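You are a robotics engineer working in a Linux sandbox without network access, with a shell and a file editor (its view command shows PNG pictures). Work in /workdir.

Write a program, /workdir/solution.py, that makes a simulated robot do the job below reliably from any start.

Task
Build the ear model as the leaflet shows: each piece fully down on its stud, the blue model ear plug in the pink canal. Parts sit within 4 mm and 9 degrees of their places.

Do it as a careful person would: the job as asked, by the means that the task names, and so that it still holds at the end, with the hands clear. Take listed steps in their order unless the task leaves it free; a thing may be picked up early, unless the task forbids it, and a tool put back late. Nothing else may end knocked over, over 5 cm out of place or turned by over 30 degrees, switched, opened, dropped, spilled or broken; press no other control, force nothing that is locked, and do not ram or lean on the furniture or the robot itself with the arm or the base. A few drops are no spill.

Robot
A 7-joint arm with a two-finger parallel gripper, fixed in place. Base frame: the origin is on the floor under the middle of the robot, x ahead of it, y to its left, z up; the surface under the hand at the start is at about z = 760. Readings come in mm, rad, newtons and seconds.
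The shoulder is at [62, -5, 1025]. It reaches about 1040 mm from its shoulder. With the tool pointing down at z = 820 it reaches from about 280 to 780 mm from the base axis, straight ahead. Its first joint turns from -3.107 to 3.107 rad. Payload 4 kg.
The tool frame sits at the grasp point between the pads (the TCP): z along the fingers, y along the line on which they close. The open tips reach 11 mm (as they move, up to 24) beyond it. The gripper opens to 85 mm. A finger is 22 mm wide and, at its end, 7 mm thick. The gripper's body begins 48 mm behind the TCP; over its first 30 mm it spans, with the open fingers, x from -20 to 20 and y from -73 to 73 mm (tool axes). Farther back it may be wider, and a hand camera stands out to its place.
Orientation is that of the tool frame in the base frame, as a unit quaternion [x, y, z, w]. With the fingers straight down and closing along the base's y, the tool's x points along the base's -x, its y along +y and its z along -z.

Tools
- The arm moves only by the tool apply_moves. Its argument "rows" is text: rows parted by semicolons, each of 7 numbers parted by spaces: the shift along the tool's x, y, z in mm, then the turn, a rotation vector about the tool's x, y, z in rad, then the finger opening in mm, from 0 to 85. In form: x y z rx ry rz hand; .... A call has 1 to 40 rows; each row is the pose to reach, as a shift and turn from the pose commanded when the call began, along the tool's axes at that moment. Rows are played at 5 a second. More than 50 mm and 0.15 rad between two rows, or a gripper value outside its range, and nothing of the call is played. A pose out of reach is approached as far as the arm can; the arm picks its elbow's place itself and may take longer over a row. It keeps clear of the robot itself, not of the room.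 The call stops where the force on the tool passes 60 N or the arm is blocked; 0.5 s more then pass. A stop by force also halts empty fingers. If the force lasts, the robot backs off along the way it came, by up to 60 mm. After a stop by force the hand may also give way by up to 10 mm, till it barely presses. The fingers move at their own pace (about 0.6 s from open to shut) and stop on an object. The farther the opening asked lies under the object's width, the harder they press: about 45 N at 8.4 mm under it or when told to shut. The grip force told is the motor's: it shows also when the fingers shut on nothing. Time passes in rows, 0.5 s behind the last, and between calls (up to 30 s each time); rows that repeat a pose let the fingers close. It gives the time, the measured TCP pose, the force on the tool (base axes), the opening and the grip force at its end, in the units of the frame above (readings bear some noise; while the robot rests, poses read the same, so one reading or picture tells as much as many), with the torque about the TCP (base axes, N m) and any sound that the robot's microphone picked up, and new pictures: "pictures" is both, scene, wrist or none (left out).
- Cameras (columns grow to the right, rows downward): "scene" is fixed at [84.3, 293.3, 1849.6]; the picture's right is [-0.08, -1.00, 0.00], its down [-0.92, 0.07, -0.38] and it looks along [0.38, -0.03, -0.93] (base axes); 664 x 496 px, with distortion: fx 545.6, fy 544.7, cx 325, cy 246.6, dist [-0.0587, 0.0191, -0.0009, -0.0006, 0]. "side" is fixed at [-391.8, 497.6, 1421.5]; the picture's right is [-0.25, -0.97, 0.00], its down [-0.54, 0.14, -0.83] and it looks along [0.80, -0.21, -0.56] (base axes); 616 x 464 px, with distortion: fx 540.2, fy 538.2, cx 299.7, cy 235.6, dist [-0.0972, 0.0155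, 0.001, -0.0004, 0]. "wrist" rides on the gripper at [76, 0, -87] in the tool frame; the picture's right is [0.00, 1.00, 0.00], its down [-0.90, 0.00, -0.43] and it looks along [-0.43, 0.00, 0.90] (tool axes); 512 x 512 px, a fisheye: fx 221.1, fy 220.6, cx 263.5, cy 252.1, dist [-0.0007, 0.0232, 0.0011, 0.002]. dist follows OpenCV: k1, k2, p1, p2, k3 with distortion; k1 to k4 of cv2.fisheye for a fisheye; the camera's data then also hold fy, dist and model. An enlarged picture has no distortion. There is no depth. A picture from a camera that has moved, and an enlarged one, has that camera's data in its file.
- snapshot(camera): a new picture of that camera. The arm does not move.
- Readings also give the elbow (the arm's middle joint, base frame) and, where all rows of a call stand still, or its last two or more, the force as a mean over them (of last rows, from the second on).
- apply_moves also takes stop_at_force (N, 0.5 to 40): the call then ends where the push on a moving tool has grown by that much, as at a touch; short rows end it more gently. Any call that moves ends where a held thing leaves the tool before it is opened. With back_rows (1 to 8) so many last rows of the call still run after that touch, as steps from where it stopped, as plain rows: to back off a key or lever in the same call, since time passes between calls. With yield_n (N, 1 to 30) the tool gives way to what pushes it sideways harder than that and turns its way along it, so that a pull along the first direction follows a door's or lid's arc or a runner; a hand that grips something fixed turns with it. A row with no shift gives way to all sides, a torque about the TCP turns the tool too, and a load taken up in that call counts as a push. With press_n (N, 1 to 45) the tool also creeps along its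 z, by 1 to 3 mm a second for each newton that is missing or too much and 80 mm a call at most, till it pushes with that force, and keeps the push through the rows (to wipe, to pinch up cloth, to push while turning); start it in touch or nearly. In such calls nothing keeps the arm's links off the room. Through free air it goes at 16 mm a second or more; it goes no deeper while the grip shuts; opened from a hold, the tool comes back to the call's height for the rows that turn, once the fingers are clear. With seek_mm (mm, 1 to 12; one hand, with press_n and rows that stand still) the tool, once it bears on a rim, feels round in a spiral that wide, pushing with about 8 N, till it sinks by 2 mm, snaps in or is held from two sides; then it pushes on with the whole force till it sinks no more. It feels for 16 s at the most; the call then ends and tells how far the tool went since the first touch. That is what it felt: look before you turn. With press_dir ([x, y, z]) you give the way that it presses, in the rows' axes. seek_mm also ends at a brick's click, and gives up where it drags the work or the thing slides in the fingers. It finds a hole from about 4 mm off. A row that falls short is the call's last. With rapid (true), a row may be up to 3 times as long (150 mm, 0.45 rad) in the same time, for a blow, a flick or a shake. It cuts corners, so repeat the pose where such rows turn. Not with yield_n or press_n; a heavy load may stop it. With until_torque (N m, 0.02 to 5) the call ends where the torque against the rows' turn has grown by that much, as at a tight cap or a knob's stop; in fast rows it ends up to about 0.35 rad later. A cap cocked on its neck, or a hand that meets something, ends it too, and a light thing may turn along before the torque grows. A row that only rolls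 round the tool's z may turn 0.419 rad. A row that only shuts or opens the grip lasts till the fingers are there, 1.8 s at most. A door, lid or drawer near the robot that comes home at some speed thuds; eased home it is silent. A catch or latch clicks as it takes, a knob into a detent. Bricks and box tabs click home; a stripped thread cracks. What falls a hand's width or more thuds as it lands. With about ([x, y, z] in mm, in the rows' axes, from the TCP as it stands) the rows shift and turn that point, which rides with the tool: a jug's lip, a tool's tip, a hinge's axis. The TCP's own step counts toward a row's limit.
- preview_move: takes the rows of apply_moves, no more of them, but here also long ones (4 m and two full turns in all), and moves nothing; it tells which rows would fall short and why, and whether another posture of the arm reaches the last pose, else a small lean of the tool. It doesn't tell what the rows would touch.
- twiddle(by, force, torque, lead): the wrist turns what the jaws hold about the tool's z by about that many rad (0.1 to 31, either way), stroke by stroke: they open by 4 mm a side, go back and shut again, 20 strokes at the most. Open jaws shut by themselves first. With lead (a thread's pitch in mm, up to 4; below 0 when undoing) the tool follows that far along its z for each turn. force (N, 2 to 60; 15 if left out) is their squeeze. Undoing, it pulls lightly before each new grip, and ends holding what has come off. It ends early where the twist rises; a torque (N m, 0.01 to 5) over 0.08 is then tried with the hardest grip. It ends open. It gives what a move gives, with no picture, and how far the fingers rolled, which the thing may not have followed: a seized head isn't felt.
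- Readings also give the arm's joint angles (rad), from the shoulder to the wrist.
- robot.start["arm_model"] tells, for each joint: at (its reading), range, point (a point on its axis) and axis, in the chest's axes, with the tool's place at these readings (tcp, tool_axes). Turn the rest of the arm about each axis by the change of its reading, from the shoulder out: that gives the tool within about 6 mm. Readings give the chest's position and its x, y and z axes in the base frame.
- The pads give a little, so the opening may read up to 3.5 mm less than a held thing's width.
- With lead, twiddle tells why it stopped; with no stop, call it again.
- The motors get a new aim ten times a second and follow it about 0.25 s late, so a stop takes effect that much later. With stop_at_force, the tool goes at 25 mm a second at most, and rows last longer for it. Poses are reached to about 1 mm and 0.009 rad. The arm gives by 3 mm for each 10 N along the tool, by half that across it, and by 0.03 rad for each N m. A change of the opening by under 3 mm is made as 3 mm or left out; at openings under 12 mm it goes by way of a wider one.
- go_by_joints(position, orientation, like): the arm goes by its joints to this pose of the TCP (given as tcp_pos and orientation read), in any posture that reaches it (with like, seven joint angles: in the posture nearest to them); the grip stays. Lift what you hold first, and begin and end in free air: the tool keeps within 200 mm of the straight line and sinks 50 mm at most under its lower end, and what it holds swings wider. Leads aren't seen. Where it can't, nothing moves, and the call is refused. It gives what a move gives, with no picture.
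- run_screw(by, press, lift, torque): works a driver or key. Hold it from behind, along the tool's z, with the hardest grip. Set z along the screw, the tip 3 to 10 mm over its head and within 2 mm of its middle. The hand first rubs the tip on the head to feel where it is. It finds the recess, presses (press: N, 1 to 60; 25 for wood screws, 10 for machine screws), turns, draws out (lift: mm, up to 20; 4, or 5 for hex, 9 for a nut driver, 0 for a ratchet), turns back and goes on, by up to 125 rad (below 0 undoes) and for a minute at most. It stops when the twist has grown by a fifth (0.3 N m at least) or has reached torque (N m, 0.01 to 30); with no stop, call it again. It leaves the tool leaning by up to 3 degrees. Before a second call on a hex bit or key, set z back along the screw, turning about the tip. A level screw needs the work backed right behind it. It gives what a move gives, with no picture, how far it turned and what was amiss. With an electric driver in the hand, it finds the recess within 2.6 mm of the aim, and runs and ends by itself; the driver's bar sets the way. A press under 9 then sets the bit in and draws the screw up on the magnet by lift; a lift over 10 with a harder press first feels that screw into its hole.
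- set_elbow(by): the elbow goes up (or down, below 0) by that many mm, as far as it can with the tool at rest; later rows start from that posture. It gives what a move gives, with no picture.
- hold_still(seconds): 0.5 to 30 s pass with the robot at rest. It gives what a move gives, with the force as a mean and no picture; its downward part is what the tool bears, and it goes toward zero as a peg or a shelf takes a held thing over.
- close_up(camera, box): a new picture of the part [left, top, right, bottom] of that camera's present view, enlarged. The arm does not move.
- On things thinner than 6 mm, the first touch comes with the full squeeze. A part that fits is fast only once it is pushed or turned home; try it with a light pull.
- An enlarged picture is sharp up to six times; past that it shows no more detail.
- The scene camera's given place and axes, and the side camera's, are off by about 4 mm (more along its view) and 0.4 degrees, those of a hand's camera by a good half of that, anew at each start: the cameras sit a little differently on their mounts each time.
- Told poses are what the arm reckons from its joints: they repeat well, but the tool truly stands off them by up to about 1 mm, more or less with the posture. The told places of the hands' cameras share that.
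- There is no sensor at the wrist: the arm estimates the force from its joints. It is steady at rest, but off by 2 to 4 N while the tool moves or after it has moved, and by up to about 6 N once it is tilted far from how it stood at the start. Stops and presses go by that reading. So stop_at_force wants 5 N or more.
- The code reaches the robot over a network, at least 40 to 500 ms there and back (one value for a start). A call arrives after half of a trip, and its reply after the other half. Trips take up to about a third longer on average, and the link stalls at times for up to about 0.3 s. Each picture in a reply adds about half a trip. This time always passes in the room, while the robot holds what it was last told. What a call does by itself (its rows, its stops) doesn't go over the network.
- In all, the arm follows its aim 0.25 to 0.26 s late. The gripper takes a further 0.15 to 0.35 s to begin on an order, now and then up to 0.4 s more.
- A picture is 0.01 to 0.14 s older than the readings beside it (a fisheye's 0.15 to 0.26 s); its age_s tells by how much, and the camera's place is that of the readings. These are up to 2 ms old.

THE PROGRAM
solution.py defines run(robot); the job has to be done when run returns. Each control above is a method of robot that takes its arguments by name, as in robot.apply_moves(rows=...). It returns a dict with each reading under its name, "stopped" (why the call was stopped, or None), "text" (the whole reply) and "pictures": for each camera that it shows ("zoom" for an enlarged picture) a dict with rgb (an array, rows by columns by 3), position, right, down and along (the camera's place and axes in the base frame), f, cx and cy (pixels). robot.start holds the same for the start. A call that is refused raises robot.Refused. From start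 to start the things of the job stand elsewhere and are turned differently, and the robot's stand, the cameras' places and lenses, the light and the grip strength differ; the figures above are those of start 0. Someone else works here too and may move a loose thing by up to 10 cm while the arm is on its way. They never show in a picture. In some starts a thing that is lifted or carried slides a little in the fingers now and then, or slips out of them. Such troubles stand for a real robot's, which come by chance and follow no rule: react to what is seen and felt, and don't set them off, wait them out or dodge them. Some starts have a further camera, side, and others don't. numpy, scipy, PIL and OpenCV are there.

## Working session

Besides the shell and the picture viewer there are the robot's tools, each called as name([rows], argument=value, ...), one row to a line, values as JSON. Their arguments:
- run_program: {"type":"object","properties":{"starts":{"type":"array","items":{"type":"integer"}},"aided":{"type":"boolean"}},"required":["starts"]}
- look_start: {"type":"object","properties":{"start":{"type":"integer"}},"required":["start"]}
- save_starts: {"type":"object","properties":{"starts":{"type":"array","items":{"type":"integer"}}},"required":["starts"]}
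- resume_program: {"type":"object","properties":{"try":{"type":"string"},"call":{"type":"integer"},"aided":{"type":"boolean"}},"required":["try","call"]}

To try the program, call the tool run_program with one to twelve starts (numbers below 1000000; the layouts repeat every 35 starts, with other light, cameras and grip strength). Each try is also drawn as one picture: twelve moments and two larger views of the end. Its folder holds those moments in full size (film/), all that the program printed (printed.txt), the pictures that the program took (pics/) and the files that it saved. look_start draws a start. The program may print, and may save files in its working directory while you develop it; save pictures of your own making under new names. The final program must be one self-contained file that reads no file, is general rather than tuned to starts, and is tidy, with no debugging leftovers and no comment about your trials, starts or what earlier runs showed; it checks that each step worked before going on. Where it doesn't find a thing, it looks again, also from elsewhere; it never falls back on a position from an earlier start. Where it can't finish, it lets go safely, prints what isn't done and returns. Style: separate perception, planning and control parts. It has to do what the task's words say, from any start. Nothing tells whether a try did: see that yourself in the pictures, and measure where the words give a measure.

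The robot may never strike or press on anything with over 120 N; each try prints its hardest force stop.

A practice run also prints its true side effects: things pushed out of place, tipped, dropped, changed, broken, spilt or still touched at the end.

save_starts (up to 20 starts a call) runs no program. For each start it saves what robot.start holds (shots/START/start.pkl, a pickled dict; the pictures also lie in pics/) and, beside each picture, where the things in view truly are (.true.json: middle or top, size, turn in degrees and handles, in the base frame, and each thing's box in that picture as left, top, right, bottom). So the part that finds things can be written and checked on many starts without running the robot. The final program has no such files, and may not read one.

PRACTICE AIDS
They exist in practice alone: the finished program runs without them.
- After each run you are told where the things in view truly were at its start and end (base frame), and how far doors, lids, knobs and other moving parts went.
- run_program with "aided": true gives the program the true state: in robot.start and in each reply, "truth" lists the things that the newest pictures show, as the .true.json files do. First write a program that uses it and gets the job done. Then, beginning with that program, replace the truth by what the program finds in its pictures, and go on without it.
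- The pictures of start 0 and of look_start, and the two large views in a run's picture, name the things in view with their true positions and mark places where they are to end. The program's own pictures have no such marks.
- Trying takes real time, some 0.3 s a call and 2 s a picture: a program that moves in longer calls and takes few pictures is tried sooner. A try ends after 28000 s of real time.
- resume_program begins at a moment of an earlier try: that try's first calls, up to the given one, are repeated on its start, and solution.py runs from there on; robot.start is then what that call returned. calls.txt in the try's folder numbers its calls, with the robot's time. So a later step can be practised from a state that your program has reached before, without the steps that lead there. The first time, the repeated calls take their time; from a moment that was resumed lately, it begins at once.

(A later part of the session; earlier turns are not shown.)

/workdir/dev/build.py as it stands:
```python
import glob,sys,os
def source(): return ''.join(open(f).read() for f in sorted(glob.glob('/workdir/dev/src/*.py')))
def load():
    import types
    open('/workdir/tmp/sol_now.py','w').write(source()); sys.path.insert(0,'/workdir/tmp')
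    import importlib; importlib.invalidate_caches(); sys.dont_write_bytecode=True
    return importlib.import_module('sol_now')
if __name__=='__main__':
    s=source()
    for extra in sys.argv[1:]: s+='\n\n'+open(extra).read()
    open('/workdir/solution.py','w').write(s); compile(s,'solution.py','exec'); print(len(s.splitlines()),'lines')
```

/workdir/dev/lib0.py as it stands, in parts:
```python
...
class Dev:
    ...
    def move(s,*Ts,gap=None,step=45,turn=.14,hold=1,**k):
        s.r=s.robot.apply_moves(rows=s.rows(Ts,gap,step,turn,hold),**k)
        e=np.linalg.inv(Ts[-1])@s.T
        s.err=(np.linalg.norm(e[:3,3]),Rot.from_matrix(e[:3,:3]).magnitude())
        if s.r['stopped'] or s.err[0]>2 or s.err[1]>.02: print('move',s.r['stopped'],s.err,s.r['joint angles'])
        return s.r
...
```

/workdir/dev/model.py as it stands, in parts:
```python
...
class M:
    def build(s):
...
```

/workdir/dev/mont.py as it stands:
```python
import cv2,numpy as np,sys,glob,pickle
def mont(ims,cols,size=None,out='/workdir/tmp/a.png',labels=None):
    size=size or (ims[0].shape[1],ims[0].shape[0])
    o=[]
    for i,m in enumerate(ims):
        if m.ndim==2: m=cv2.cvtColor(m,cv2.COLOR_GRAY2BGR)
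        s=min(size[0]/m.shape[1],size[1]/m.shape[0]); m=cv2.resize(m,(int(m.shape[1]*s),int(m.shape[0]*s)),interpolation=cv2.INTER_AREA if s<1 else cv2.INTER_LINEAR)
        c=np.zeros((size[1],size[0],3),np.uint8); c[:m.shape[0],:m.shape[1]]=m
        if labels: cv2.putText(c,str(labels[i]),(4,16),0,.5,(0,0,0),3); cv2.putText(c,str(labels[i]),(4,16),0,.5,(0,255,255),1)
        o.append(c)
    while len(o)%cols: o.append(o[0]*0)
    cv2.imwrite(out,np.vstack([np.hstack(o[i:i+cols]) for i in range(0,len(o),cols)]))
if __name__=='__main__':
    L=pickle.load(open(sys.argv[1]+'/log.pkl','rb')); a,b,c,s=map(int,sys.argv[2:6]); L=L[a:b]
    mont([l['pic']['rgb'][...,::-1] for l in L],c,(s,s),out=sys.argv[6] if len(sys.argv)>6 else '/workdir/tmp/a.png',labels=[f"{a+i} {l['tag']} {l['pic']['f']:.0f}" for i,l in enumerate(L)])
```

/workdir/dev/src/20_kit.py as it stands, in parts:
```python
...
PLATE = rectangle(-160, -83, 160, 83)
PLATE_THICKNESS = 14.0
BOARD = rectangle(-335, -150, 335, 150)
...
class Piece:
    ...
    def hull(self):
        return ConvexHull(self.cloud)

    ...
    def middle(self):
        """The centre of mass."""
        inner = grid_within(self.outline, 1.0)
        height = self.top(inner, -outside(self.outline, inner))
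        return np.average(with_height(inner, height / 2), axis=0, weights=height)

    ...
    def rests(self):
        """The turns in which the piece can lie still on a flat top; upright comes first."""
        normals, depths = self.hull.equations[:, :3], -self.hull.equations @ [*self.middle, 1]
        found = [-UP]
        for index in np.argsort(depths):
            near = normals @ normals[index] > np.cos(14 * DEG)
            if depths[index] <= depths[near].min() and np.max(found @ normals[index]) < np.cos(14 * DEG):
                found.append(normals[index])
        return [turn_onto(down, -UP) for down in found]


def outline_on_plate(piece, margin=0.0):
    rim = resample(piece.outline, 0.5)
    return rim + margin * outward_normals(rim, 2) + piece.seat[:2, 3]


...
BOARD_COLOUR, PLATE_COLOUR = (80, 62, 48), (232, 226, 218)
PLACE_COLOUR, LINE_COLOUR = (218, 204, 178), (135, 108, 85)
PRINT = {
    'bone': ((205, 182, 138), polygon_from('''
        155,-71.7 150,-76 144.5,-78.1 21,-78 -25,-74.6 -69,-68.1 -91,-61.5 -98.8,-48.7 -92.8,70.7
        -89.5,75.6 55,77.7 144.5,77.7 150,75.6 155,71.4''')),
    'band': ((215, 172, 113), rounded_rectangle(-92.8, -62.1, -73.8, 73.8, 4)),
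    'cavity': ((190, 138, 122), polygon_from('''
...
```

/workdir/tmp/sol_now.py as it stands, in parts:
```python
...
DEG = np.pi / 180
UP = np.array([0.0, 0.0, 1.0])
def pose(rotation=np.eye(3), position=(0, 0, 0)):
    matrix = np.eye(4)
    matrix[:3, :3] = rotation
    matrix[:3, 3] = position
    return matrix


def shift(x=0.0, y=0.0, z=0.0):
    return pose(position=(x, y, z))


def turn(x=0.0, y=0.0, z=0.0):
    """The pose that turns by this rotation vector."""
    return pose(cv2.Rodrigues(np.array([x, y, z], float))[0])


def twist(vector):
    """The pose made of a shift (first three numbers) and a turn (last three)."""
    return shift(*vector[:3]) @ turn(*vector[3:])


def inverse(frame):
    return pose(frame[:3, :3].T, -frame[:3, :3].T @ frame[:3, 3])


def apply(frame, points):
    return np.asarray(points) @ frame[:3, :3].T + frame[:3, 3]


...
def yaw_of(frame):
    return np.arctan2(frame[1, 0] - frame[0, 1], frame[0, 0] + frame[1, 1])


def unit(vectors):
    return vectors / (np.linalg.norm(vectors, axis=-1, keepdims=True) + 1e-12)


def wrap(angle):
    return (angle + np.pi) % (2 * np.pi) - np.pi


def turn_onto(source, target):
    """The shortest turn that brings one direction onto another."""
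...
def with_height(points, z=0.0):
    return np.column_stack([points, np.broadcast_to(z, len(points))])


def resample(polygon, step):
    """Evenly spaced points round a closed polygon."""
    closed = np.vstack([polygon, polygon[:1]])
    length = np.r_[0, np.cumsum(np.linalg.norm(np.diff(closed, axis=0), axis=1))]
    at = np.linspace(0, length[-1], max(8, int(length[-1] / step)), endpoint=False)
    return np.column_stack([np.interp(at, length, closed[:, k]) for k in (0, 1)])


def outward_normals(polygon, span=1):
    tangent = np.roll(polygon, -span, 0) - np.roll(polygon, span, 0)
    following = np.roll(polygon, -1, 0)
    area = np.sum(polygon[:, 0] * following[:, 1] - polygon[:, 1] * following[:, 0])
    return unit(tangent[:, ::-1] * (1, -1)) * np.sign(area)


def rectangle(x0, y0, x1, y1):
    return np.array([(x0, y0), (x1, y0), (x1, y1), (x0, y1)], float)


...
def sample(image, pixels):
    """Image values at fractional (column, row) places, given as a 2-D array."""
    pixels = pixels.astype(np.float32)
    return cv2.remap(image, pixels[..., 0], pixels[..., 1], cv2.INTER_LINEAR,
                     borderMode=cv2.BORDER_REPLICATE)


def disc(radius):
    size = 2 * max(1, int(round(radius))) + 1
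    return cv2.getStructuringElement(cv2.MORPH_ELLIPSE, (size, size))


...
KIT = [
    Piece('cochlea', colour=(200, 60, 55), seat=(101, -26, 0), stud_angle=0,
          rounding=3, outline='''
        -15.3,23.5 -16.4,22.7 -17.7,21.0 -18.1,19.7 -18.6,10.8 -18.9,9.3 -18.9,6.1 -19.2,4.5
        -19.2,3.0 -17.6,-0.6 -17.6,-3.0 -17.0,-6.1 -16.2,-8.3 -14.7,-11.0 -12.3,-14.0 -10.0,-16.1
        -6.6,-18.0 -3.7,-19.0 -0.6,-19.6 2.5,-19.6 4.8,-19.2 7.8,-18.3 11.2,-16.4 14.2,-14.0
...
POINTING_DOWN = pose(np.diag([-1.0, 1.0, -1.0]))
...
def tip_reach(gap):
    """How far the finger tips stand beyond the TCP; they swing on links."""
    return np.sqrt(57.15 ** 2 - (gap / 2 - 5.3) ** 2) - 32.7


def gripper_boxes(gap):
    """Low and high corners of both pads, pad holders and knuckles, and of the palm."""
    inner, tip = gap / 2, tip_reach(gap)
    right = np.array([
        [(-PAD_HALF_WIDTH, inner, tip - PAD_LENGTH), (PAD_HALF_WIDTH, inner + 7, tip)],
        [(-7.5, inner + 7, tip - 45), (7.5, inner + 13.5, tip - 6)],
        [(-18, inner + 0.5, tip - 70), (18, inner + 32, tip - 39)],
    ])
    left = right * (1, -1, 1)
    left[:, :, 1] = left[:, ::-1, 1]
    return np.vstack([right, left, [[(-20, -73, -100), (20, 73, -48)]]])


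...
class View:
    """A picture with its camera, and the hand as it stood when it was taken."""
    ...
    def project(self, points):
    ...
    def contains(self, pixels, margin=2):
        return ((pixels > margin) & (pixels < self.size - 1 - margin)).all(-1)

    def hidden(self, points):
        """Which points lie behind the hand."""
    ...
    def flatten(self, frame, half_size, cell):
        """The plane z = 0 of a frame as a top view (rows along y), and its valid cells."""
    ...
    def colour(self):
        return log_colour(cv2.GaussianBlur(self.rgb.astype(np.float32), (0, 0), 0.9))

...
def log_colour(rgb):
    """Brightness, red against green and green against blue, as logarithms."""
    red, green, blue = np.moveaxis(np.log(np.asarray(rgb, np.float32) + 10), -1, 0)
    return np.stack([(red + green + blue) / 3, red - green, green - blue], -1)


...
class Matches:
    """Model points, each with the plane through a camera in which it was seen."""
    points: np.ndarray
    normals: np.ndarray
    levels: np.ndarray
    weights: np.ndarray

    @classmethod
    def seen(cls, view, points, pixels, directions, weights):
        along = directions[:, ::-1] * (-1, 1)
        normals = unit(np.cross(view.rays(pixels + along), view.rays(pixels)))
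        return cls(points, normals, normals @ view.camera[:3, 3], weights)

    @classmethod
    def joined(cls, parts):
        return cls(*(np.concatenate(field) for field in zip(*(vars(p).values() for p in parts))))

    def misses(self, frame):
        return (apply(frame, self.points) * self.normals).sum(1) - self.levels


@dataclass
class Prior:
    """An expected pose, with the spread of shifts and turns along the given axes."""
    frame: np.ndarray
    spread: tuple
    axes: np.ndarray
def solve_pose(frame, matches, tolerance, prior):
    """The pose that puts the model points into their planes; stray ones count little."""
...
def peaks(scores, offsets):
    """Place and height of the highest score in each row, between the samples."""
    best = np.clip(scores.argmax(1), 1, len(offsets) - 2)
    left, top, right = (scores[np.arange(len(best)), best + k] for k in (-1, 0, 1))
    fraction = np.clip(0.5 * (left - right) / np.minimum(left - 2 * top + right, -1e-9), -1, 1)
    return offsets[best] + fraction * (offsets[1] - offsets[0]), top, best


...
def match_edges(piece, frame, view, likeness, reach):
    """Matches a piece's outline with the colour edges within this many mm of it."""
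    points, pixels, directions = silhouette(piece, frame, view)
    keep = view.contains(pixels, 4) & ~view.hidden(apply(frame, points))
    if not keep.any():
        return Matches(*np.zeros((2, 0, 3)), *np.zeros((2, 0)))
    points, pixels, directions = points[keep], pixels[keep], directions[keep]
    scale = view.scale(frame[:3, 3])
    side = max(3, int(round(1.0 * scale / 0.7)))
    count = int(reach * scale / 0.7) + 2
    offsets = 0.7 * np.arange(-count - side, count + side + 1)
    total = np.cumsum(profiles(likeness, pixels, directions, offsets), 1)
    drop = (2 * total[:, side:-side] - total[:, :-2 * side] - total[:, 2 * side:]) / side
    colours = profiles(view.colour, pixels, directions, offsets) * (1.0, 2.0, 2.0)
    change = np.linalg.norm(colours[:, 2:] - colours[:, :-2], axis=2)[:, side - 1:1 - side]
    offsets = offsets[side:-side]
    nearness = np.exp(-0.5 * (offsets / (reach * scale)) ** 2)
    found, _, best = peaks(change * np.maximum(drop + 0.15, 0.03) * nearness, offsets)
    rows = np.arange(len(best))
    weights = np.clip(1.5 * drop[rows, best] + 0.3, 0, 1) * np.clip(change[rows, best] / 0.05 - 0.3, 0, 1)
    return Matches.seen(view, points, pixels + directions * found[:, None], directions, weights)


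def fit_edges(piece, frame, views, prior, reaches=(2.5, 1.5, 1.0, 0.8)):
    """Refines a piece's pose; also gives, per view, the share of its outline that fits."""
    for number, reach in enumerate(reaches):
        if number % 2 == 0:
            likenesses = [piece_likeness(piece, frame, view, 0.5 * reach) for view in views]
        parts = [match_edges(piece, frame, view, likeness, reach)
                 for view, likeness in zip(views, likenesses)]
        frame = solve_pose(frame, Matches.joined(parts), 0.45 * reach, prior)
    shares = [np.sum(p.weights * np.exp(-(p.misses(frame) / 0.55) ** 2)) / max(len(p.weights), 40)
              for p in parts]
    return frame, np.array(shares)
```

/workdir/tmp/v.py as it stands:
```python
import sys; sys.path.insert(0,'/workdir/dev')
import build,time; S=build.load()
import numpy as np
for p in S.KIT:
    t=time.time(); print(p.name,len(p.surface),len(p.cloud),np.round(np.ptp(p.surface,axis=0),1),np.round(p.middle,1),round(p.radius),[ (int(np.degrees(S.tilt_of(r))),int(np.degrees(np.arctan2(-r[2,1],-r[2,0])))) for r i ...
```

```bash
cd /workdir && python - <<'E'
import re
s=open('dev/src/20_kit.py').read()
a=s.index("        normals, depths = self.hull.equations"); b=s.index("def outline_on_plate")
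s=s[:a]+'''        arms = self.corners - self.middle
        rocked = np.array([(turn(z=angle) @ turn(x=6 * DEG))[:3, :3] @ -UP
                           for angle in np.arange(0, 360, 30) * DEG])
        rests = [np.eye(4)]
        for down in self.hull.equations[:, :3]:
            if all(apply(rest, down)[2] > -np.cos(14 * DEG) for rest in rests):
                rest = turn_onto(down, -UP)
                if (apply(rest, arms) @ rocked.T).max(0).min() > (arms @ down).max():
                    rests.append(rest)
        return rests


'''+s[b:]
open('dev/src/20_kit.py','w').write(s)
s=open('dev/src/25_hand.py').read()
s=s.replace("[[(-20, -73, -100), (20, 73, -48)]]","[[(-20, -45, -100), (20, 45, -48)]]")
open('dev/src/25_hand.py','w').write(s)
E
python tmp/v.py
cat > tmp/g.py <<'E'
import sys; sys.path.insert(0,'/workdir/dev')
import build,time; S=build.load()
from sol_now import *
from mont import mont
K={p.name.split()[0]:p for p in KIT}
def clearance(boxes,pts):
    d=np.maximum(boxes[:,None,0]-pts,pts-boxes[:,None,1]); 
    return (np.linalg.norm(np.maximum(d,0),axis=2)+np.minimum(d.max(2),0)).min()
def pinches(p):
    rim=resample(p.outline,.5); N=outward_normals(rim,2); out=[]
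    for th in np.arange(0,180,3)*DEG:
        R=turn(z=th)[:2,:2]; q=rim@R; n=N@R
        for u in np.arange(q[:,0].min()-8,q[:,0].max()+8,1.5):
            k=np.flatnonzero(abs(q[:,0]-u)<10.5); y=q[k,1]; w=np.ptp(y)
            if w>76: continue
            A=k[y>y.max()-.15]; B=k[y<y.min()+.15]
            d=q[A,None]-q[None,B]; d=unit(d); ang=np.arccos(np.minimum((d*n[A,None]).sum(2),-(d*n[None,B]).sum(2)).clip(-1,1))
            ang=np.maximum(ang,np.arccos(d[...,1]))
            i,j=np.unravel_index(ang.argmin(),ang.shape); c=(q[A[i],0]+q[B[j],0])/2
            edge=max(abs(q[A[i],0]-u),abs(q[B[j],0]-u))
            if ang.min()<25*DEG: out.append((th,u,(y.max()+y.min())/2,w,ang.min(),c,edge,(p.middle[:2]@R)[0]))
    return out
def best(p,placed):
    obs=np.vstack([apply(inverse(p.seat)@q.seat,q.cloud) for q in placed]+[np.array([[500,500,0.]])]); obs=obs[(np.linalg.norm(obs-p.middle,axis=1)<90)|(obs[:,0]==500)]; res=[]
    for th,u,mid,w,ang,c,edge,m in pinches(p):
        for h in (4,7,9.5):
            G=turn(z=th)@shift(u,mid,h)@POINTING_DOWN@shift(z=-tip_reach(w)); cl=clearance(gripper_boxes(w+4),apply(inverse(G),obs))
            cost=ang/DEG/6+abs(c)/10+abs(c-m)/15+max(0,edge-7)/2+(h-4)/4+max(0,2.5-cl)*2
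            res.append((cost,th/DEG,u,w,h,ang/DEG,c,edge,cl,G))
    res.sort(key=lambda r:r[0]); out=[]
    for r in res:
        if all(abs(wrap(2*(r[1]-o[1])*DEG))>40*DEG for o in out): out.append(r)
    return out[:3]
ims=[]
for name,before in [('cochlea',''),('cochlea','balance'),('balance',''),('balance','cochlea'),('throat','cochlea balance'),('nerve','cochlea balance throat'),('stirrup','cochlea balance throat'),('stirrup','cochlea balance throat anvil'),('anvil','cochlea balance throat'),('anvil','cochlea balance throat stirrup'),('hammer','throat stirrup anvil'),('hammer','throat stirrup anvil eardrum'),('eardrum','throat stirrup anvil'),('eardrum','throat stirrup anvil hammer'),('narrow','throat hammer eardrum'),('narrow','throat hammer eardrum wide'),('wide','hammer eardrum'),('wide','hammer eardrum narrow'),('outer','wide narrow'),('model','wide narrow outer')]:
    p=K[name]; pl=[K[b] for b in before.split()]; B=best(p,pl); print(name,'|',before)
    im=np.full((300,300,3),255,np.uint8); f=lambda P:((P[:,:2]-p.seat[:2,3]-p.middle[:2])*[2.4,-2.4]+150).round().astype(np.int32)
    for q in pl+[p]: cv2.fillPoly(im,[f(q.outline+q.seat[:2,3])],tuple(q.colour[::-1]*.9))
    for r,col in zip(B[:2],[(0,0,0),(0,0,255)]):
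        print('    cost %.1f th %d u %.1f w %.1f h %.1f ang %.0f c %.1f edge %.1f clear %.1f'%r[:9])
        for b in gripper_boxes(r[3]+4)[[0,1,3,4]]: cv2.polylines(im,[f(apply(p.seat@r[9],with_height(rectangle(*b[0,:2],*b[1,:2]))))],True,col)
    ims.append(im)
mont(ims,5)
E
rm -f tmp/a.png; python tmp/g.py
```

```text
cochlea 17533 2144 [38.6 43.6 24. ] [-0.6  0.4  9.3] 29 [(0, -180), (155, 163), (160, 127), (89, -166), (89, -51), (89, 68), (89, -35)] 0.08
balance organ 33087 3898 [60.  64.9 20. ] [ 4.3 18.   8.7] 36 [(0, -180), (176, 139), (99, 102), (98, -160), (89, 24), (89, -55)] 0.1
throat tube 20990 2568 [64.6 60.6 18.6] [1.2 1.8 8.3] 47 [(0, -180), (178, 92), (107, 52), (156, 53), (138, 52), (139, -133), (160, -133), (90, -134), (116, -134), (89, 52)] 0.07
nerve 13402 1670 [51.3 24.4 17.1] [-4.9  0.9  7.8] 30 [(0, -180), (103, -144), (103, -71), (178, -143), (119, -71), (125, 92), (134, -70), (164, 95), (89, 92)] 0.03
stirrup bone 8810 1122 [27.1 27.1 16.2] [1.8 1.4 7.6] 18 [(0, -180), (133, -112), (90, 115), (177, -111), (91, 0), (89, -113)] 0.03
anvil bone 11944 1478 [30.2 41.8 16.8] [ 2.  -4.   7.8] 29 [(0, -180), (174, -34), (121, -171), (89, -27), (89, -171), (89, 109), (89, 88)] 0.04
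hammer bone 10278 1278 [18.3 45.8 18.3] [-0.9 -6.8  8. ] 29 [(0, -180), (156, -15), (170, -38), (130, -11), (102, -167), (117, -168), (153, -166), (137, -168), (89, -10)] 0.03
eardrum 9817 1246 [19.9 44.9 17.1] [-0.2  0.2  7.8] 25 [(0, -180), (169, 16), (172, -161), (155, -159), (89, -162), (89, 17)] 0.04
narrow canal piece 17276 2099 [35.  35.4 17.9] [ 0.9 -1.2  7.4] 25 [(0, -180), (113, 18), (179, 37), (89, 18), (89, -180), (89, -86), (89, 82)] 0.02
wide canal piece 31036 3651 [52.1 42.  18. ] [ 0.3 -0.   7. ] 34 [(0, -180), (90, 0), (91, -179), (179, -124), (89, 90), (89, -90)] 0.04
outer ear 20463 2405 [ 53.3 129.4  24. ] [-0.9  9.3 10.8] 74 [(0, -180), (179, -37), (94, 2), (89, -162)] 0.07
model ear plug 14134 1801 [48.4 22.  17.3] [0.4 0.  7.8] 27 [(0, -180), (179, -111), (122, -82), (119, 82), (89, 81), (89, -82)] 0.03
cochlea | 
    cost 0.2 th 9 u 6.5 w 37.0 h 4.0 ang 0 c 0.3 edge 6.3 clear 659.1
    cost 0.2 th 119 u -6.8 w 37.0 h 4.0 ang 1 c -0.4 edge 6.6 clear 654.7
cochlea | balance
    cost 0.2 th 119 u -6.8 w 37.0 h 4.0 ang 1 c -0.4 edge 6.6 clear 30.7
    cost 0.3 th 99 u -6.7 w 37.0 h 4.0 ang 0 c -1.0 edge 5.9 clear 28.1
balance | 
    cost 0.3 th 162 u -6.1 w 67.7 h 4.0 ang 1 c 0.2 edge 6.9 clear 622.0
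    cost 1.1 th 12 u -8.3 w 60.2 h 4.0 ang 1 c -2.2 edge 6.6 clear 660.4
balance | cochlea
    cost 0.8 th 156 u 6.6 w 67.6 h 4.0 ang 3 c 1.5 edge 7.0 clear 3.0
    cost 1.5 th 123 u -5.6 w 55.8 h 4.0 ang 1 c -2.7 edge 3.3 clear 3.3
throat | cochlea balance
    cost 1.9 th 141 u 8.6 w 16.3 h 4.0 ang 4 c -0.5 edge 9.2 clear 16.5
    cost 7.4 th 162 u -32.6 w 22.1 h 9.5 ang 6 c -23.2 edge 9.6 clear 2.8
nerve | cochlea balance throat
    cost 0.7 th 9 u 2.4 w 16.1 h 4.0 ang 0 c 1.9 edge 0.5 clear 3.2
    cost 7.6 th 29 u 21.6 w 13.9 h 4.0 ang 24 c 11.5 edge 10.1 clear 13.7
stirrup | cochlea balance throat
    cost 0.5 th 177 u 5.0 w 19.0 h 4.0 ang 1 c -2.0 edge 7.2 clear 4.1
    cost 1.1 th 29 u -3.3 w 25.2 h 4.0 ang 5 c 2.8 edge 6.6 clear 6.5
stirrup | cochlea balance throat anvil
    cost 4.8 th 29 u 2.7 w 25.2 h 9.5 ang 5 c 2.8 edge 0.6 clear 1.3
    cost 6.7 th 177 u 5.0 w 19.0 h 9.5 ang 1 c -2.0 edge 7.2 clear 0.1
anvil | cochlea balance throat
    cost 0.6 th 0 u -6.9 w 41.8 h 4.0 ang 2 c -0.7 edge 6.4 clear 4.4
    cost 0.9 th 39 u 7.7 w 19.0 h 4.0 ang 4 c 1.2 edge 6.6 clear 3.4
anvil | cochlea balance throat stirrup
    cost 0.6 th 0 u -6.9 w 41.8 h 4.0 ang 2 c -0.7 edge 6.4 clear 4.4
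    cost 3.7 th 159 u -5.6 w 45.8 h 4.0 ang 7 c -11.6 edge 8.6 clear 2.5
hammer | throat stirrup anvil
    cost 0.7 th 0 u -6.0 w 45.8 h 4.0 ang 3 c -0.5 edge 5.9 clear 5.3
    cost 3.2 th 126 u 11.3 w 18.2 h 4.0 ang 5 c 1.6 edge 10.4 clear 2.5
hammer | throat stirrup anvil eardrum
    cost 2.0 th 9 u 1.7 w 45.6 h 4.0 ang 6 c -2.8 edge 6.8 clear 2.2
    cost 4.2 th 119 u 14.0 w 17.6 h 4.0 ang 9 c 3.9 edge 10.2 clear 3.4
eardrum | throat stirrup anvil
    cost 0.2 th 108 u -6.1 w 13.9 h 4.0 ang 1 c 0.8 edge 7.0 clear 8.1
    cost 0.6 th 21 u -5.9 w 47.5 h 4.0 ang 3 c -0.5 edge 6.1 clear 4.4
eardrum | throat stirrup anvil hammer
    cost 0.6 th 21 u -5.9 w 47.5 h 4.0 ang 3 c -0.5 edge 6.1 clear 4.4
    cost 11.3 th 99 u -14.7 w 13.4 h 4.0 ang 15 c -4.8 edge 10.1 clear -0.7
narrow | throat hammer eardrum
    cost 1.8 th 174 u 2.9 w 35.2 h 4.0 ang 1 c 9.7 edge 7.0 clear 2.6
    cost 4.3 th 29 u 0.3 w 44.2 h 4.0 ang 16 c 3.4 edge 9.2 clear 2.5
narrow | throat hammer eardrum wide
    cost 3.0 th 3 u -1.9 w 35.3 h 4.0 ang 1 c -10.5 edge 8.9 clear 3.4
    cost 7.4 th 24 u 4.1 w 42.7 h 4.0 ang 21 c 3.7 edge 8.6 clear 1.2
wide | hammer eardrum
    cost 0.3 th 129 u -6.4 w 64.3 h 4.0 ang 2 c 0.0 edge 7.0 clear 10.3
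    cost 0.9 th 54 u -4.5 w 64.2 h 4.0 ang 5 c -0.0 edge 5.9 clear 28.4
wide | hammer eardrum narrow
    cost 1.4 th 129 u 8.6 w 64.3 h 4.0 ang 2 c 0.0 edge 9.2 clear 3.1
    cost 1.7 th 48 u -6.7 w 64.1 h 4.0 ang 5 c -0.0 edge 8.6 clear 2.9
outer | wide narrow
    cost 4.0 th 93 u 33.7 w 51.9 h 4.0 ang 0 c 26.7 edge 7.2 clear 3.4
    cost 10.1 th 114 u 36.8 w 57.0 h 4.0 ang 24 c 31.2 edge 10.1 clear 19.4
model | wide narrow outer
    cost 2.1 th 177 u -9.4 w 19.0 h 9.5 ang 1 c -3.9 edge 5.6 clear 3.7
    cost 2.9 th 90 u -5.5 w 48.4 h 9.5 ang 3 c 0.0 edge 5.7 clear 1.9
```

View /workdir/tmp/a.png

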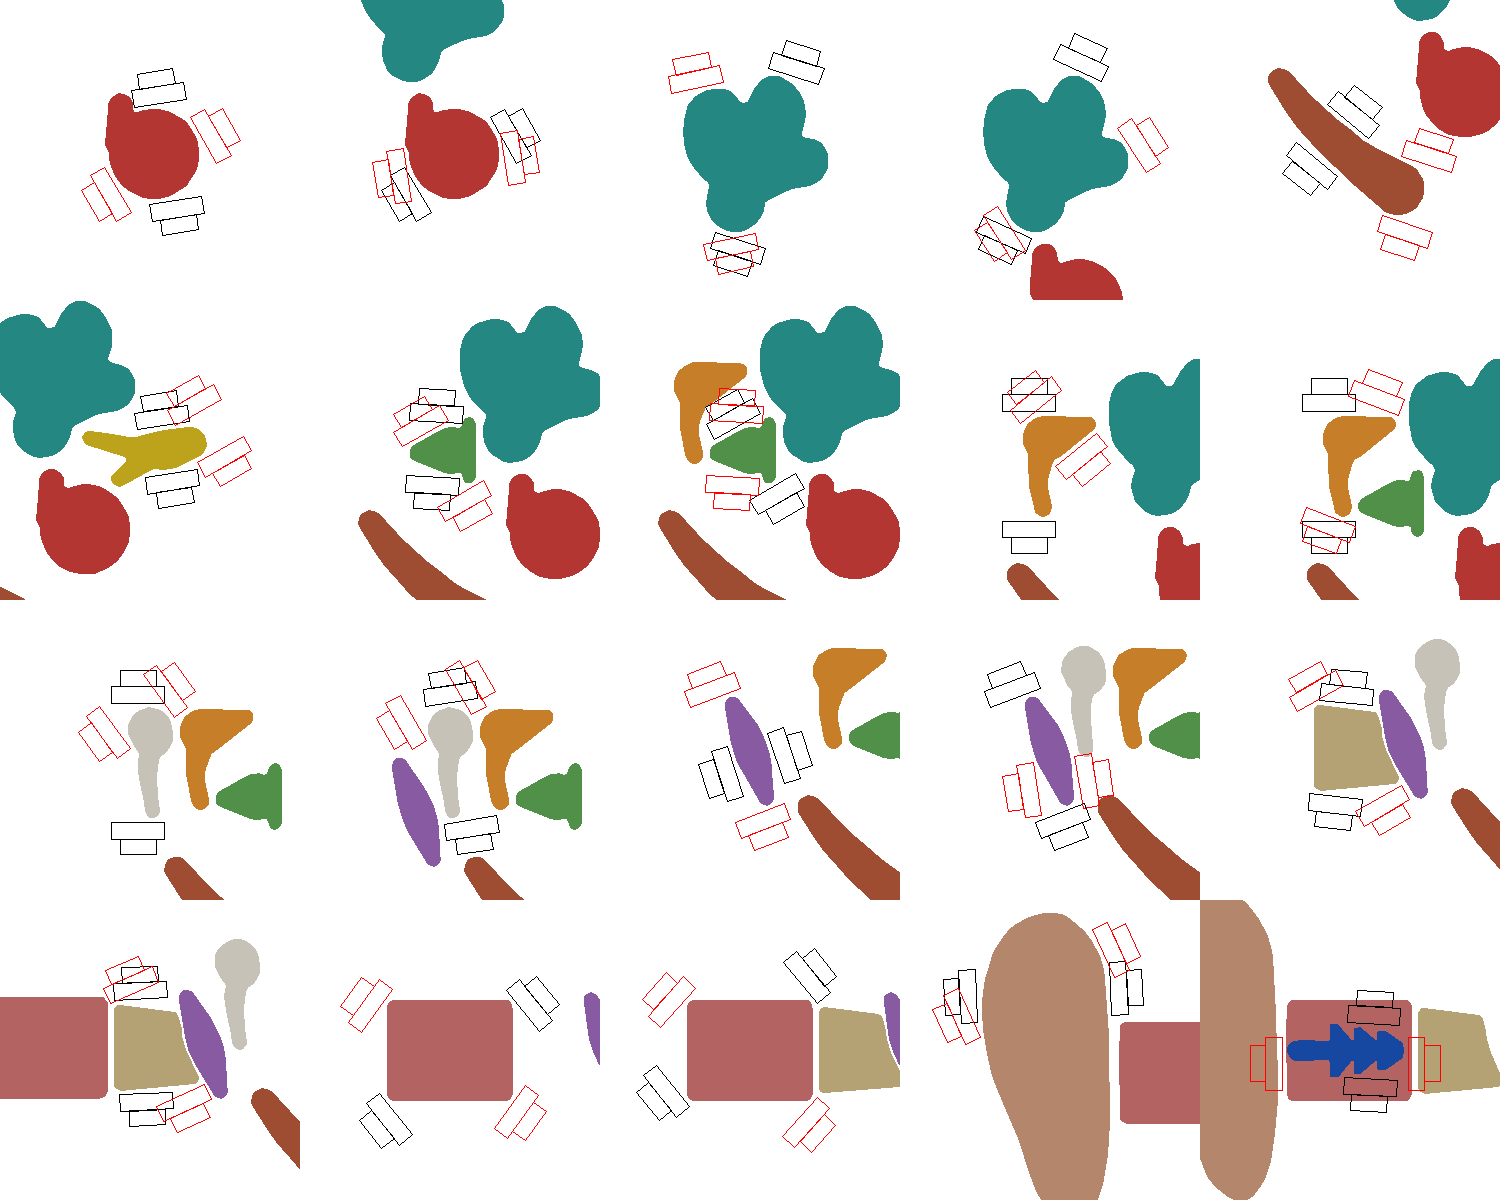

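```bash
cd /workdir && python - <<'E'
s=open('dev/src/20_kit.py').read()
s=s.replace('''        for down in self.hull.equations[:, :3]:
            if all(apply(rest, down)[2] > -np.cos(14 * DEG) for rest in rests):
''','''        faces = self.hull.equations
        feet = self.middle - faces[:, :3] * (faces @ [*self.middle, 1])[:, None]
        for down in faces[(feet @ faces[:, :3].T + faces[:, 3]).max(1) < 0.01, :3]:
            if all(apply(rest, down)[2] > -np.cos(14 * DEG) for rest in rests):
''')
open('dev/src/20_kit.py','w').write(s)
E
python tmp/v.py | cut -d']' -f3
cat > dev/src/32_base.py <<'E'


# ======================================================================
# Perception: the base plate, the work board, and the hand camera's mount
# ======================================================================

def draw_plate(half_size, cell, lines=False):
    """A top view of the empty plate on the board, laid out as View.flatten does."""
    def corners(polygon):
        return [np.round((polygon + half_size) / cell * 16).astype(np.int32)]

    image = np.empty((*np.round(np.array(half_size[::-1]) * 2 / cell + 1).astype(int), 3), np.uint8)
    image[:] = BOARD_COLOUR
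    places = [(PLACE_COLOUR, outline_on_plate(piece, 0.75)) for piece in KIT if piece.seat[2, 3] == 0]
    for colour, polygon in [(PLATE_COLOUR, PLATE), *PRINT.values(), *places]:
        cv2.fillPoly(image, corners(polygon), colour, cv2.LINE_AA, 4)
    for _, polygon in places if lines else []:
        cv2.polylines(image, corners(polygon), True, LINE_COLOUR, 4, cv2.LINE_AA, 4)
    return image


def contrasts(rgb):
    """Colours in a form that suits template matching under any light."""
    return log_colour(rgb) * np.array([1, 3, 3], np.float32)


def search_plate(view, guess, reach, turns, cell):
    """The best fit of the plate's picture within a distance of a guess: score and pose."""
    half_size = np.array([180, 96])
    template = cv2.resize(contrasts(draw_plate(half_size, 1.0)),
                          tuple(int(n) for n in 2 * half_size // cell + 1), interpolation=cv2.INTER_AREA)
    radius = cell * np.ceil((reach + 205) / cell)
    top, valid = view.flatten(guess, (radius, radius), cell)
    if not valid.any():
        return 0.0, guess
    top = contrasts(top)
    top[~valid] = top[valid].mean(0)
    top += np.random.default_rng(0).normal(0, 0.03, top.shape).astype(np.float32)
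    window = cell * np.ceil(reach / cell) + half_size
    best = (0.0, guess)
    for angle in turns:
        spin = turn(z=angle)[:2, :2]
        turned = cv2.warpAffine(top, np.column_stack([spin, (radius - spin @ window) / cell]),
                                tuple(int(n) for n in 2 * window / cell + 1),
                                flags=cv2.INTER_LINEAR | cv2.WARP_INVERSE_MAP,
                                borderMode=cv2.BORDER_REPLICATE)
        _, score, _, place = cv2.minMaxLoc(cv2.matchTemplate(turned, template, cv2.TM_CCOEFF_NORMED))
        if score > best[0]:
            best = (score, guess @ turn(z=angle) @ shift(*np.array(place) * cell + half_size - window))
    return best


def find_plate(view, guess, reach):
    """Looks for the plate at any turn: score and pose."""
    _, rough = search_plate(view, guess, reach, np.arange(0, 360, 5) * DEG, 6)
    return search_plate(view, rough, 12, np.arange(-4, 4.1, 0.5) * DEG, 2)


class PrintEdges:
    """Points on the printed lines and edges, with the look of the print across each."""
    STEP, HALF = 0.15, 9

    def __init__(self):
        rims = [resample(outline_on_plate(piece, 0.75), 2.0) for piece in KIT if piece.seat[2, 3] == 0]
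        rims += [resample(PRINT[name][1], 2.0) for name in ('band', 'label', 'cavity')]
        points = np.vstack(rims)
        normals = np.vstack([outward_normals(rim) for rim in rims])
        half_size = np.array([165, 88])
        drawing = cv2.GaussianBlur(draw_plate(half_size, 0.1, lines=True), (0, 0), 2.5)
        offsets = np.arange(-self.HALF, self.HALF + 1) * self.STEP
        across = points[:, None] + normals[:, None] * offsets[:, None]
        slopes = np.diff(contrasts(sample(drawing, (across + half_size) / 0.1)), axis=1)
        strength = np.linalg.norm(slopes, axis=(1, 2))
        keep = strength > 0.06
        self.points, self.normals = with_height(points[keep]), with_height(normals[keep])
        self.patterns = slopes[keep] / strength[keep, None, None]

    def match(self, view, plate, reach, covered=None):
        """Finds the print in a picture, within this many mm of where it is expected."""
        places = apply(plate, self.points)
        pixels = view.project(places)
        keep = view.contains(pixels, 12) & ~view.hidden(places)
        if covered is not None:
            keep[keep] = ~covered[tuple(pixels[keep].astype(int).T[::-1])]
        if not keep.any():
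            return Matches.none()
        places, normals = places[keep], self.normals[keep] @ plate[:3, :3].T
        count = int(reach / self.STEP)
        offsets = np.arange(-count - self.HALF, count + self.HALF + 1) * self.STEP
        along = np.cross(normals, plate[:3, 2])
        lines = places[:, None] + normals[:, None] * offsets[:, None]
        colours = sum(sample(view.colour, view.project((lines + along[:, None] * side).reshape(-1, 3))
                             .reshape(*lines.shape[:2], 2)) for side in (-0.5, 0, 0.5)) * (1, 3, 3) / 3
        windows = np.lib.stride_tricks.sliding_window_view(np.diff(colours, axis=1), 2 * self.HALF, 1)
        response = np.einsum('nsck,nkc->ns', windows, self.patterns[keep])
        likeness = response / np.sqrt((windows ** 2).sum((2, 3)) + 0.02 ** 2)
        found, _, best = peaks(response * np.maximum(likeness, 0) ** 2, offsets[self.HALF:-self.HALF])
        weights = np.clip(2.5 * (likeness[np.arange(len(best)), best] - 0.4), 0, 1)
        origin = view.camera[:3, 3]
        planes = unit(np.cross(places + normals * found[:, None] - origin, along))
        return Matches(self.points[keep], planes, planes @ origin, weights)


def refit_plate(edges, view, plate, covered=None):
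    """Corrects the plate's place and turn from one picture; also gives the share that fits."""
    prior = Prior(plate, (3, 3, 0.3, 0.001, 0.001, 0.02), plate[:3, :3])
    for reach in (3.0, 1.2, 0.8):
        matches = edges.match(view, plate, reach, covered)
        plate = solve_pose(plate, matches, 0.35 * reach, prior)
    return plate, matches.share(plate, 0.35)


def calibrate(edges, views, plate):
    """From views of the plate: its pose, the error in the camera's mount, the share that fits."""
    spread = np.array([3, 3, 3, 0.005, 0.005, 0.005, 20, 20, 10, 0.003, 0.003, 0.1])
    told = [view.camera for view in views]
    unknown = np.zeros(12)

    def as_told(values, camera):
        return camera @ inverse(twist(values[:6])) @ inverse(camera) @ plate @ twist(values[6:])

    for reach in (6.0, 3.0, 1.5, 0.8):
        parts = [edges.match(view, as_told(unknown, view.camera), reach) for view in views]

        def misses(values):
            found = [part.misses(as_told(values, camera)) * part.weights for part, camera in zip(parts, told)]
            return np.concatenate([*found, values / spread * 0.5])

        unknown = least_squares(misses, unknown, loss='cauchy', f_scale=0.3 * reach, x_scale=spread).x
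    share = np.median([part.share(as_told(unknown, camera), 0.5) for part, camera in zip(parts, told)])
    return plate @ twist(unknown[6:]), twist(unknown[:6]), share


def find_board(views, plate):
    """The dark work board's pose (its top) from the brightness step round its edge."""
    level = plate @ shift(z=-PLATE_THICKNESS)
    half_size, cell = np.array([500, 330]), 2.0
    tops, valid = zip(*(view.flatten(level, half_size, cell) for view in views))
    rim = resample(BOARD, 8)
    normals = outward_normals(rim)
    steps = [(cv2.GaussianBlur(log_colour(top)[..., 0], (0, 0), 1), cv2.erode(ok.astype(np.float32), disc(4)))
             for top, ok in zip(tops, valid)]

    def scores(moves):
        spins = np.array([turn(z=move[2])[:2, :2].T for move in moves])
        centre, side = (rim @ spins + moves[:, None, :2] + half_size) / cell, normals @ spins * 2
        total, count = 0.0, 1e-3
        for brightness, ok in steps:
            seen = sample(ok, centre)
            total += seen * np.clip(sample(brightness, centre + side) - sample(brightness, centre - side), -0.1, 0.25)
            count += seen
        return (total / count).mean(1)

    best = np.array([0.0, 30.0, 0.0])
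    for span, step in (((120, 120, 14 * DEG), (8, 8, 2 * DEG)), ((8, 8, 2 * DEG), (1, 1, 0.25 * DEG))):
        moves = best + np.array(list(itertools.product(*(np.arange(-a, a + b / 2, b) for a, b in zip(span, step)))))
        best = moves[scores(moves).argmax()]
    return level @ shift(*best[:2]) @ turn(z=best[2])
E
python - <<'E'
s=open('/workdir/dev/src/30_view.py').read()
s=s.replace('''    @classmethod
    def joined(''','''    @classmethod
    def none(cls):
        return cls(*np.zeros((2, 0, 3)), *np.zeros((2, 0)))

    @classmethod
    def joined(''')
s=s.replace('''.sum(1) - self.levels

''','''.sum(1) - self.levels

    def share(self, frame, tolerance):
        """The part of the points that fit this pose; a mere handful never counts as much."""
        fits = self.weights * np.exp(-(self.misses(frame) / tolerance) ** 2)
        return fits.sum() / max(len(fits), 40)

''')
s=s.replace("return Matches(*np.zeros((2, 0, 3)), *np.zeros((2, 0)))","return Matches.none()")
s=s.replace('''    shares = [np.sum(p.weights * np.exp(-(p.misses(frame) / 0.55) ** 2)) / max(len(p.weights), 40)
              for p in parts]
    return frame, np.array(shares)''','''    return frame, np.array([part.share(frame, 0.55) for part in parts])''')
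open('/workdir/dev/src/30_view.py','w').write(s)
E
cat > dev/t_base.py <<'E'
import sys; sys.path.insert(0,'/workdir/dev')
import build,time,pickle,json,glob; S=build.load()
from sol_now import *
def truth0(s):
    return {t['name']:t for f in glob.glob(f'/workdir/shots/{s}/pics/*.true.json') for t in json.load(open(f))['things']}
if __name__=='__main__':
  for s in range(35):
    st=pickle.load(open(f'shots/{s}/start.pkl','rb')); b=truth0(s)['ear model base']; o=''; t=time.time()
    for c,p in st['pictures'].items():
        tool=pose(Rotation.from_quat(st['orientation']).as_matrix(),st['tcp_pos']) if c=='wrist' else None
        sc,P=find_plate(View(p,tool=tool,gap=85),shift(400,0,782),500)
        o+=f" {c} {sc:.2f} e{np.linalg.norm(P[:2,3]-b['centre'][:2]):4.0f} a{wrap(yaw_of(P)-b['yaw']*DEG)/DEG:4.0f} |"
    print(s,b['centre'][2],np.round(np.array(st['chest position'])+st['arm_model']['point'][1]),np.round(st['tcp_pos']),o,round(time.time()-t,1))
E
OMP_NUM_THREADS=1 python dev/t_base.py
```

```text
 29 [(0, -180), (155, 159), (89, -166), (89, -51), (89, 68), (89, -35)
 36 [(0, -180), (177, 97), (89, 24), (89, -55), (89, 102), (89, -159)
 47 [(0, -180), (178, 92), (162, -134), (132, -134), (89, 52), (89, -134)
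 30 [(0, -180), (103, -144), (125, 92), (123, -71), (176, 135), (89, 92), (89, -71)
 18 [(0, -180), (176, -89), (89, -113), (89, 115), (89, 0)
 29 [(0, -180), (174, -34), (121, -171), (89, -27), (89, -171), (89, 109), (89, 88)
 29 [(0, -180), (156, -15), (130, -11), (153, -166), (89, -167), (89, -10), (174, -117)
 25 [(0, -180), (169, 16), (172, -161), (89, -162), (89, 17)
 25 [(0, -180), (179, -90), (89, 18), (89, -180), (89, 82), (89, -85)
 34 [(0, -180), (179, -124), (89, 90), (89, -179), (89, 0), (89, -90)
 74 [(0, -180), (179, -37), (94, 2), (89, -166)
 27 [(0, -180), (179, -111), (122, -82), (89, 81), (89, -82)
0 778.0 [  62.   -5. 1025.] [ 500.  -99. 1028.]  scene 0.91 e   8 a   0 | wrist 0.45 e  27 a  -1 | side 0.88 e   7 a   0 | 1.6
1 778.0 [  64.    3. 1025.] [ 460.   11. 1023.]  scene 0.54 e   7 a  -1 | wrist 0.92 e   5 a  -1 | side 0.88 e   3 a  -1 | 1.5
2 778.0 [  60.   -5. 1025.] [ 446. -112. 1073.]  scene 0.85 e  10 a  -1 | wrist 0.86 e   3 a   0 | side 0.84 e  16 a  -1 | 1.5
3 778.0 [  55.   -3. 1025.] [ 264. -377. 1087.]  scene 0.90 e   6 a   0 | wrist 0.82 e   8 a  -1 | side 0.90 e   4 a  -1 | 1.7
4 778.0 [  57.   -5. 1025.] [ 448.  106. 1116.]  scene 0.88 e  16 a  -1 | wrist 0.79 e   5 a   0 | side 0.91 e   5 a   0 | 1.5
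5 778.0 [  62.   -5. 1025.] [ 462.  286. 1056.]  scene 0.54 e   4 a   0 | wrist 0.88 e   2 a  -1 | side 0.88 e   6 a   0 | 1.6
6 778.0 [  61.   -5. 1025.] [ 490.  -89. 1066.]  scene 0.89 e   6 a  -1 | wrist 0.88 e   4 a  -1 | side 0.84 e   6 a   0 | 1.5
7 778.0 [  58.   -5. 1025.] [ 383. -254. 1117.]  scene 0.74 e  12 a  -1 | wrist 0.89 e   6 a  -1 | side 0.87 e   6 a   0 | 1.4
8 778.0 [  60.   -5. 1025.] [ 401.  182. 1037.]  scene 0.59 e   8 a  -1 | wrist 0.89 e   2 a  -1 | side 0.90 e   4 a   0 | 1.3
9 778.0 [  56.   -3. 1025.] [ 290. -308. 1079.]  scene 0.90 e   6 a  -1 | wrist 0.90 e   3 a  -1 | side 0.84 e   4 a   0 | 1.4
10 778.0 [  60.   -5. 1025.] [ 444. -117. 1098.]  scene 0.62 e  14 a   0 | wrist 0.85 e   3 a  -1 | side 0.87 e   3 a   0 | 1.4
11 778.0 [  61.   -5. 1025.] [ 412.  -99. 1104.]  scene 0.89 e   5 a   0 | wrist 0.85 e   2 a  -1 | side 0.90 e   3 a   0 | 1.4
12 778.0 [  60.   -5. 1025.] [ 428.  170. 1055.]  scene 0.48 e   7 a  -1 | wrist 0.87 e   5 a  -1 | side 0.86 e   7 a   0 | 1.3
13 778.0 [  64.   -3. 1025.] [ 323.  328. 1056.]  scene 0.70 e   3 a  -1 | wrist 0.86 e   3 a  -1 | side 0.87 e  10 a   0 | 1.4
14 778.0 [  56.   -4. 1025.] [ 318. -332. 1092.]  scene 0.90 e   0 a  -1 | wrist 0.83 e   2 a  -1 | side 0.88 e   2 a  -1 | 1.3
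15 778.0 [  57.   -5. 1025.] [ 449.  100. 1117.]  scene 0.86 e  10 a   0 | wrist 0.85 e   2 a  -1 | side 0.88 e  14 a  -1 | 1.4
16 778.0 [  60.   -5. 1025.] [ 454.  -74. 1085.]  scene 0.88 e   6 a   0 | wrist 0.86 e   3 a  -1 | side 0.84 e   5 a   0 | 1.3
17 778.0 [  60.   -5. 1025.] [ 511. -184. 1021.]  scene 0.89 e  11 a  -1 | wrist 0.43 e  27 a   0 | side 0.91 e   9 a   0 | 1.4
18 778.0 [  56.   -4. 1025.] [ 376. -320. 1025.]  scene 0.64 e  15 a   0 | wrist 0.91 e   4 a   0 | side 0.89 e   4 a   0 | 1.3
19 778.0 [  56.   -3. 1025.] [ 318. -328. 1056.]  scene 0.92 e   8 a  -1 | wrist 0.90 e   3 a  -1 | side 0.87 e  10 a  -1 | 1.4
20 778.0 [  63.   -4. 1025.] [ 437.  323. 1062.]  scene 0.74 e  11 a   0 | wrist 0.90 e   2 a   0 | side 0.90 e   5 a  -1 | 1.3
21 778.0 [  56.   -3. 1025.] [ 300. -349. 1070.]  scene 0.89 e   7 a  -1 | wrist 0.92 e   3 a   0 | side 0.90 e   7 a   0 | 1.5
22 778.0 [  55.   -2. 1025.] [ 160. -409. 1080.]  scene 0.61 e   8 a  -1 | wrist 0.75 e   8 a  -1 | side 0.82 e   6 a  -1 | 1.3
23 778.0 [  62.   -5. 1025.] [ 541.  -52. 1014.]  scene 0.88 e   4 a  -1 | wrist 0.35 e  66 a  -0 | side 0.92 e   4 a  -1 | 1.4
24 778.0 [ 5.400e+01 -1.000e+00  1.025e+03] [ 123. -355. 1089.]  scene 0.91 e   9 a   0 | wrist 0.58 e   6 a   0 | side 0.90 e   3 a   0 | 1.4
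25 778.0 [  58.   -5. 1025.] [ 382. -256. 1116.]  scene 0.67 e  14 a   0 | wrist 0.86 e   2 a  -1 | side 0.88 e   4 a  -1 | 1.5
26 778.0 [  65.   -3. 1025.] [ 252.  385. 1008.]  scene 0.85 e  10 a   0 | wrist 0.66 e   2 a   0 | side 0.86 e  10 a   0 | 1.3
27 778.0 [  55.   -3. 1025.] [ 179. -423. 1087.]  scene 0.92 e   9 a   0 | wrist 0.78 e   6 a  -1 | side 0.87 e   8 a  -1 | 1.5
28 778.0 [  55.   -2. 1025.] [ 109. -430. 1110.]  scene 0.90 e   3 a   0 | wrist 0.69 e   2 a   0 | side 0.92 e   4 a   0 | 1.4
29 778.0 [  57.   -5. 1025.] [ 374. -268. 1035.]  scene 0.56 e  10 a   0 | wrist 0.92 e   2 a   0 | side 0.86 e  13 a  -1 | 1.5
30 778.0 [  56.   -3. 1025.] [ 216. -406. 1092.]  scene 0.90 e   8 a  -1 | wrist 0.87 e   4 a   0 | side 0.86 e   8 a   0 | 1.4
31 778.0 [ 5.500e+01 -1.000e+00  1.025e+03] [ 155. -433. 1052.]  scene 0.90 e   8 a  -1 | wrist 0.78 e   2 a   0 | side 0.89 e   4 a  -1 | 1.4
32 778.0 [  62.   -5. 1025.] [ 452.  -60. 1092.]  scene 0.61 e   8 a  -1 | wrist 0.88 e   4 a  -1 | side 0.87 e   4 a  -1 | 1.4
33 778.0 [  58.   -5. 1025.] [ 540.   52. 1007.]  scene 0.88 e  12 a  -1 | wrist 0.74 e   2 a  -1 | side 0.89 e   3 a   0 | 1.4
34 778.0 [  64.   -3. 1025.] [ 308.  341. 1079.]  scene 0.86 e   9 a  -1 | wrist 0.87 e   3 a  -1 | side 0.88 e   4 a   0 | 1.4
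```

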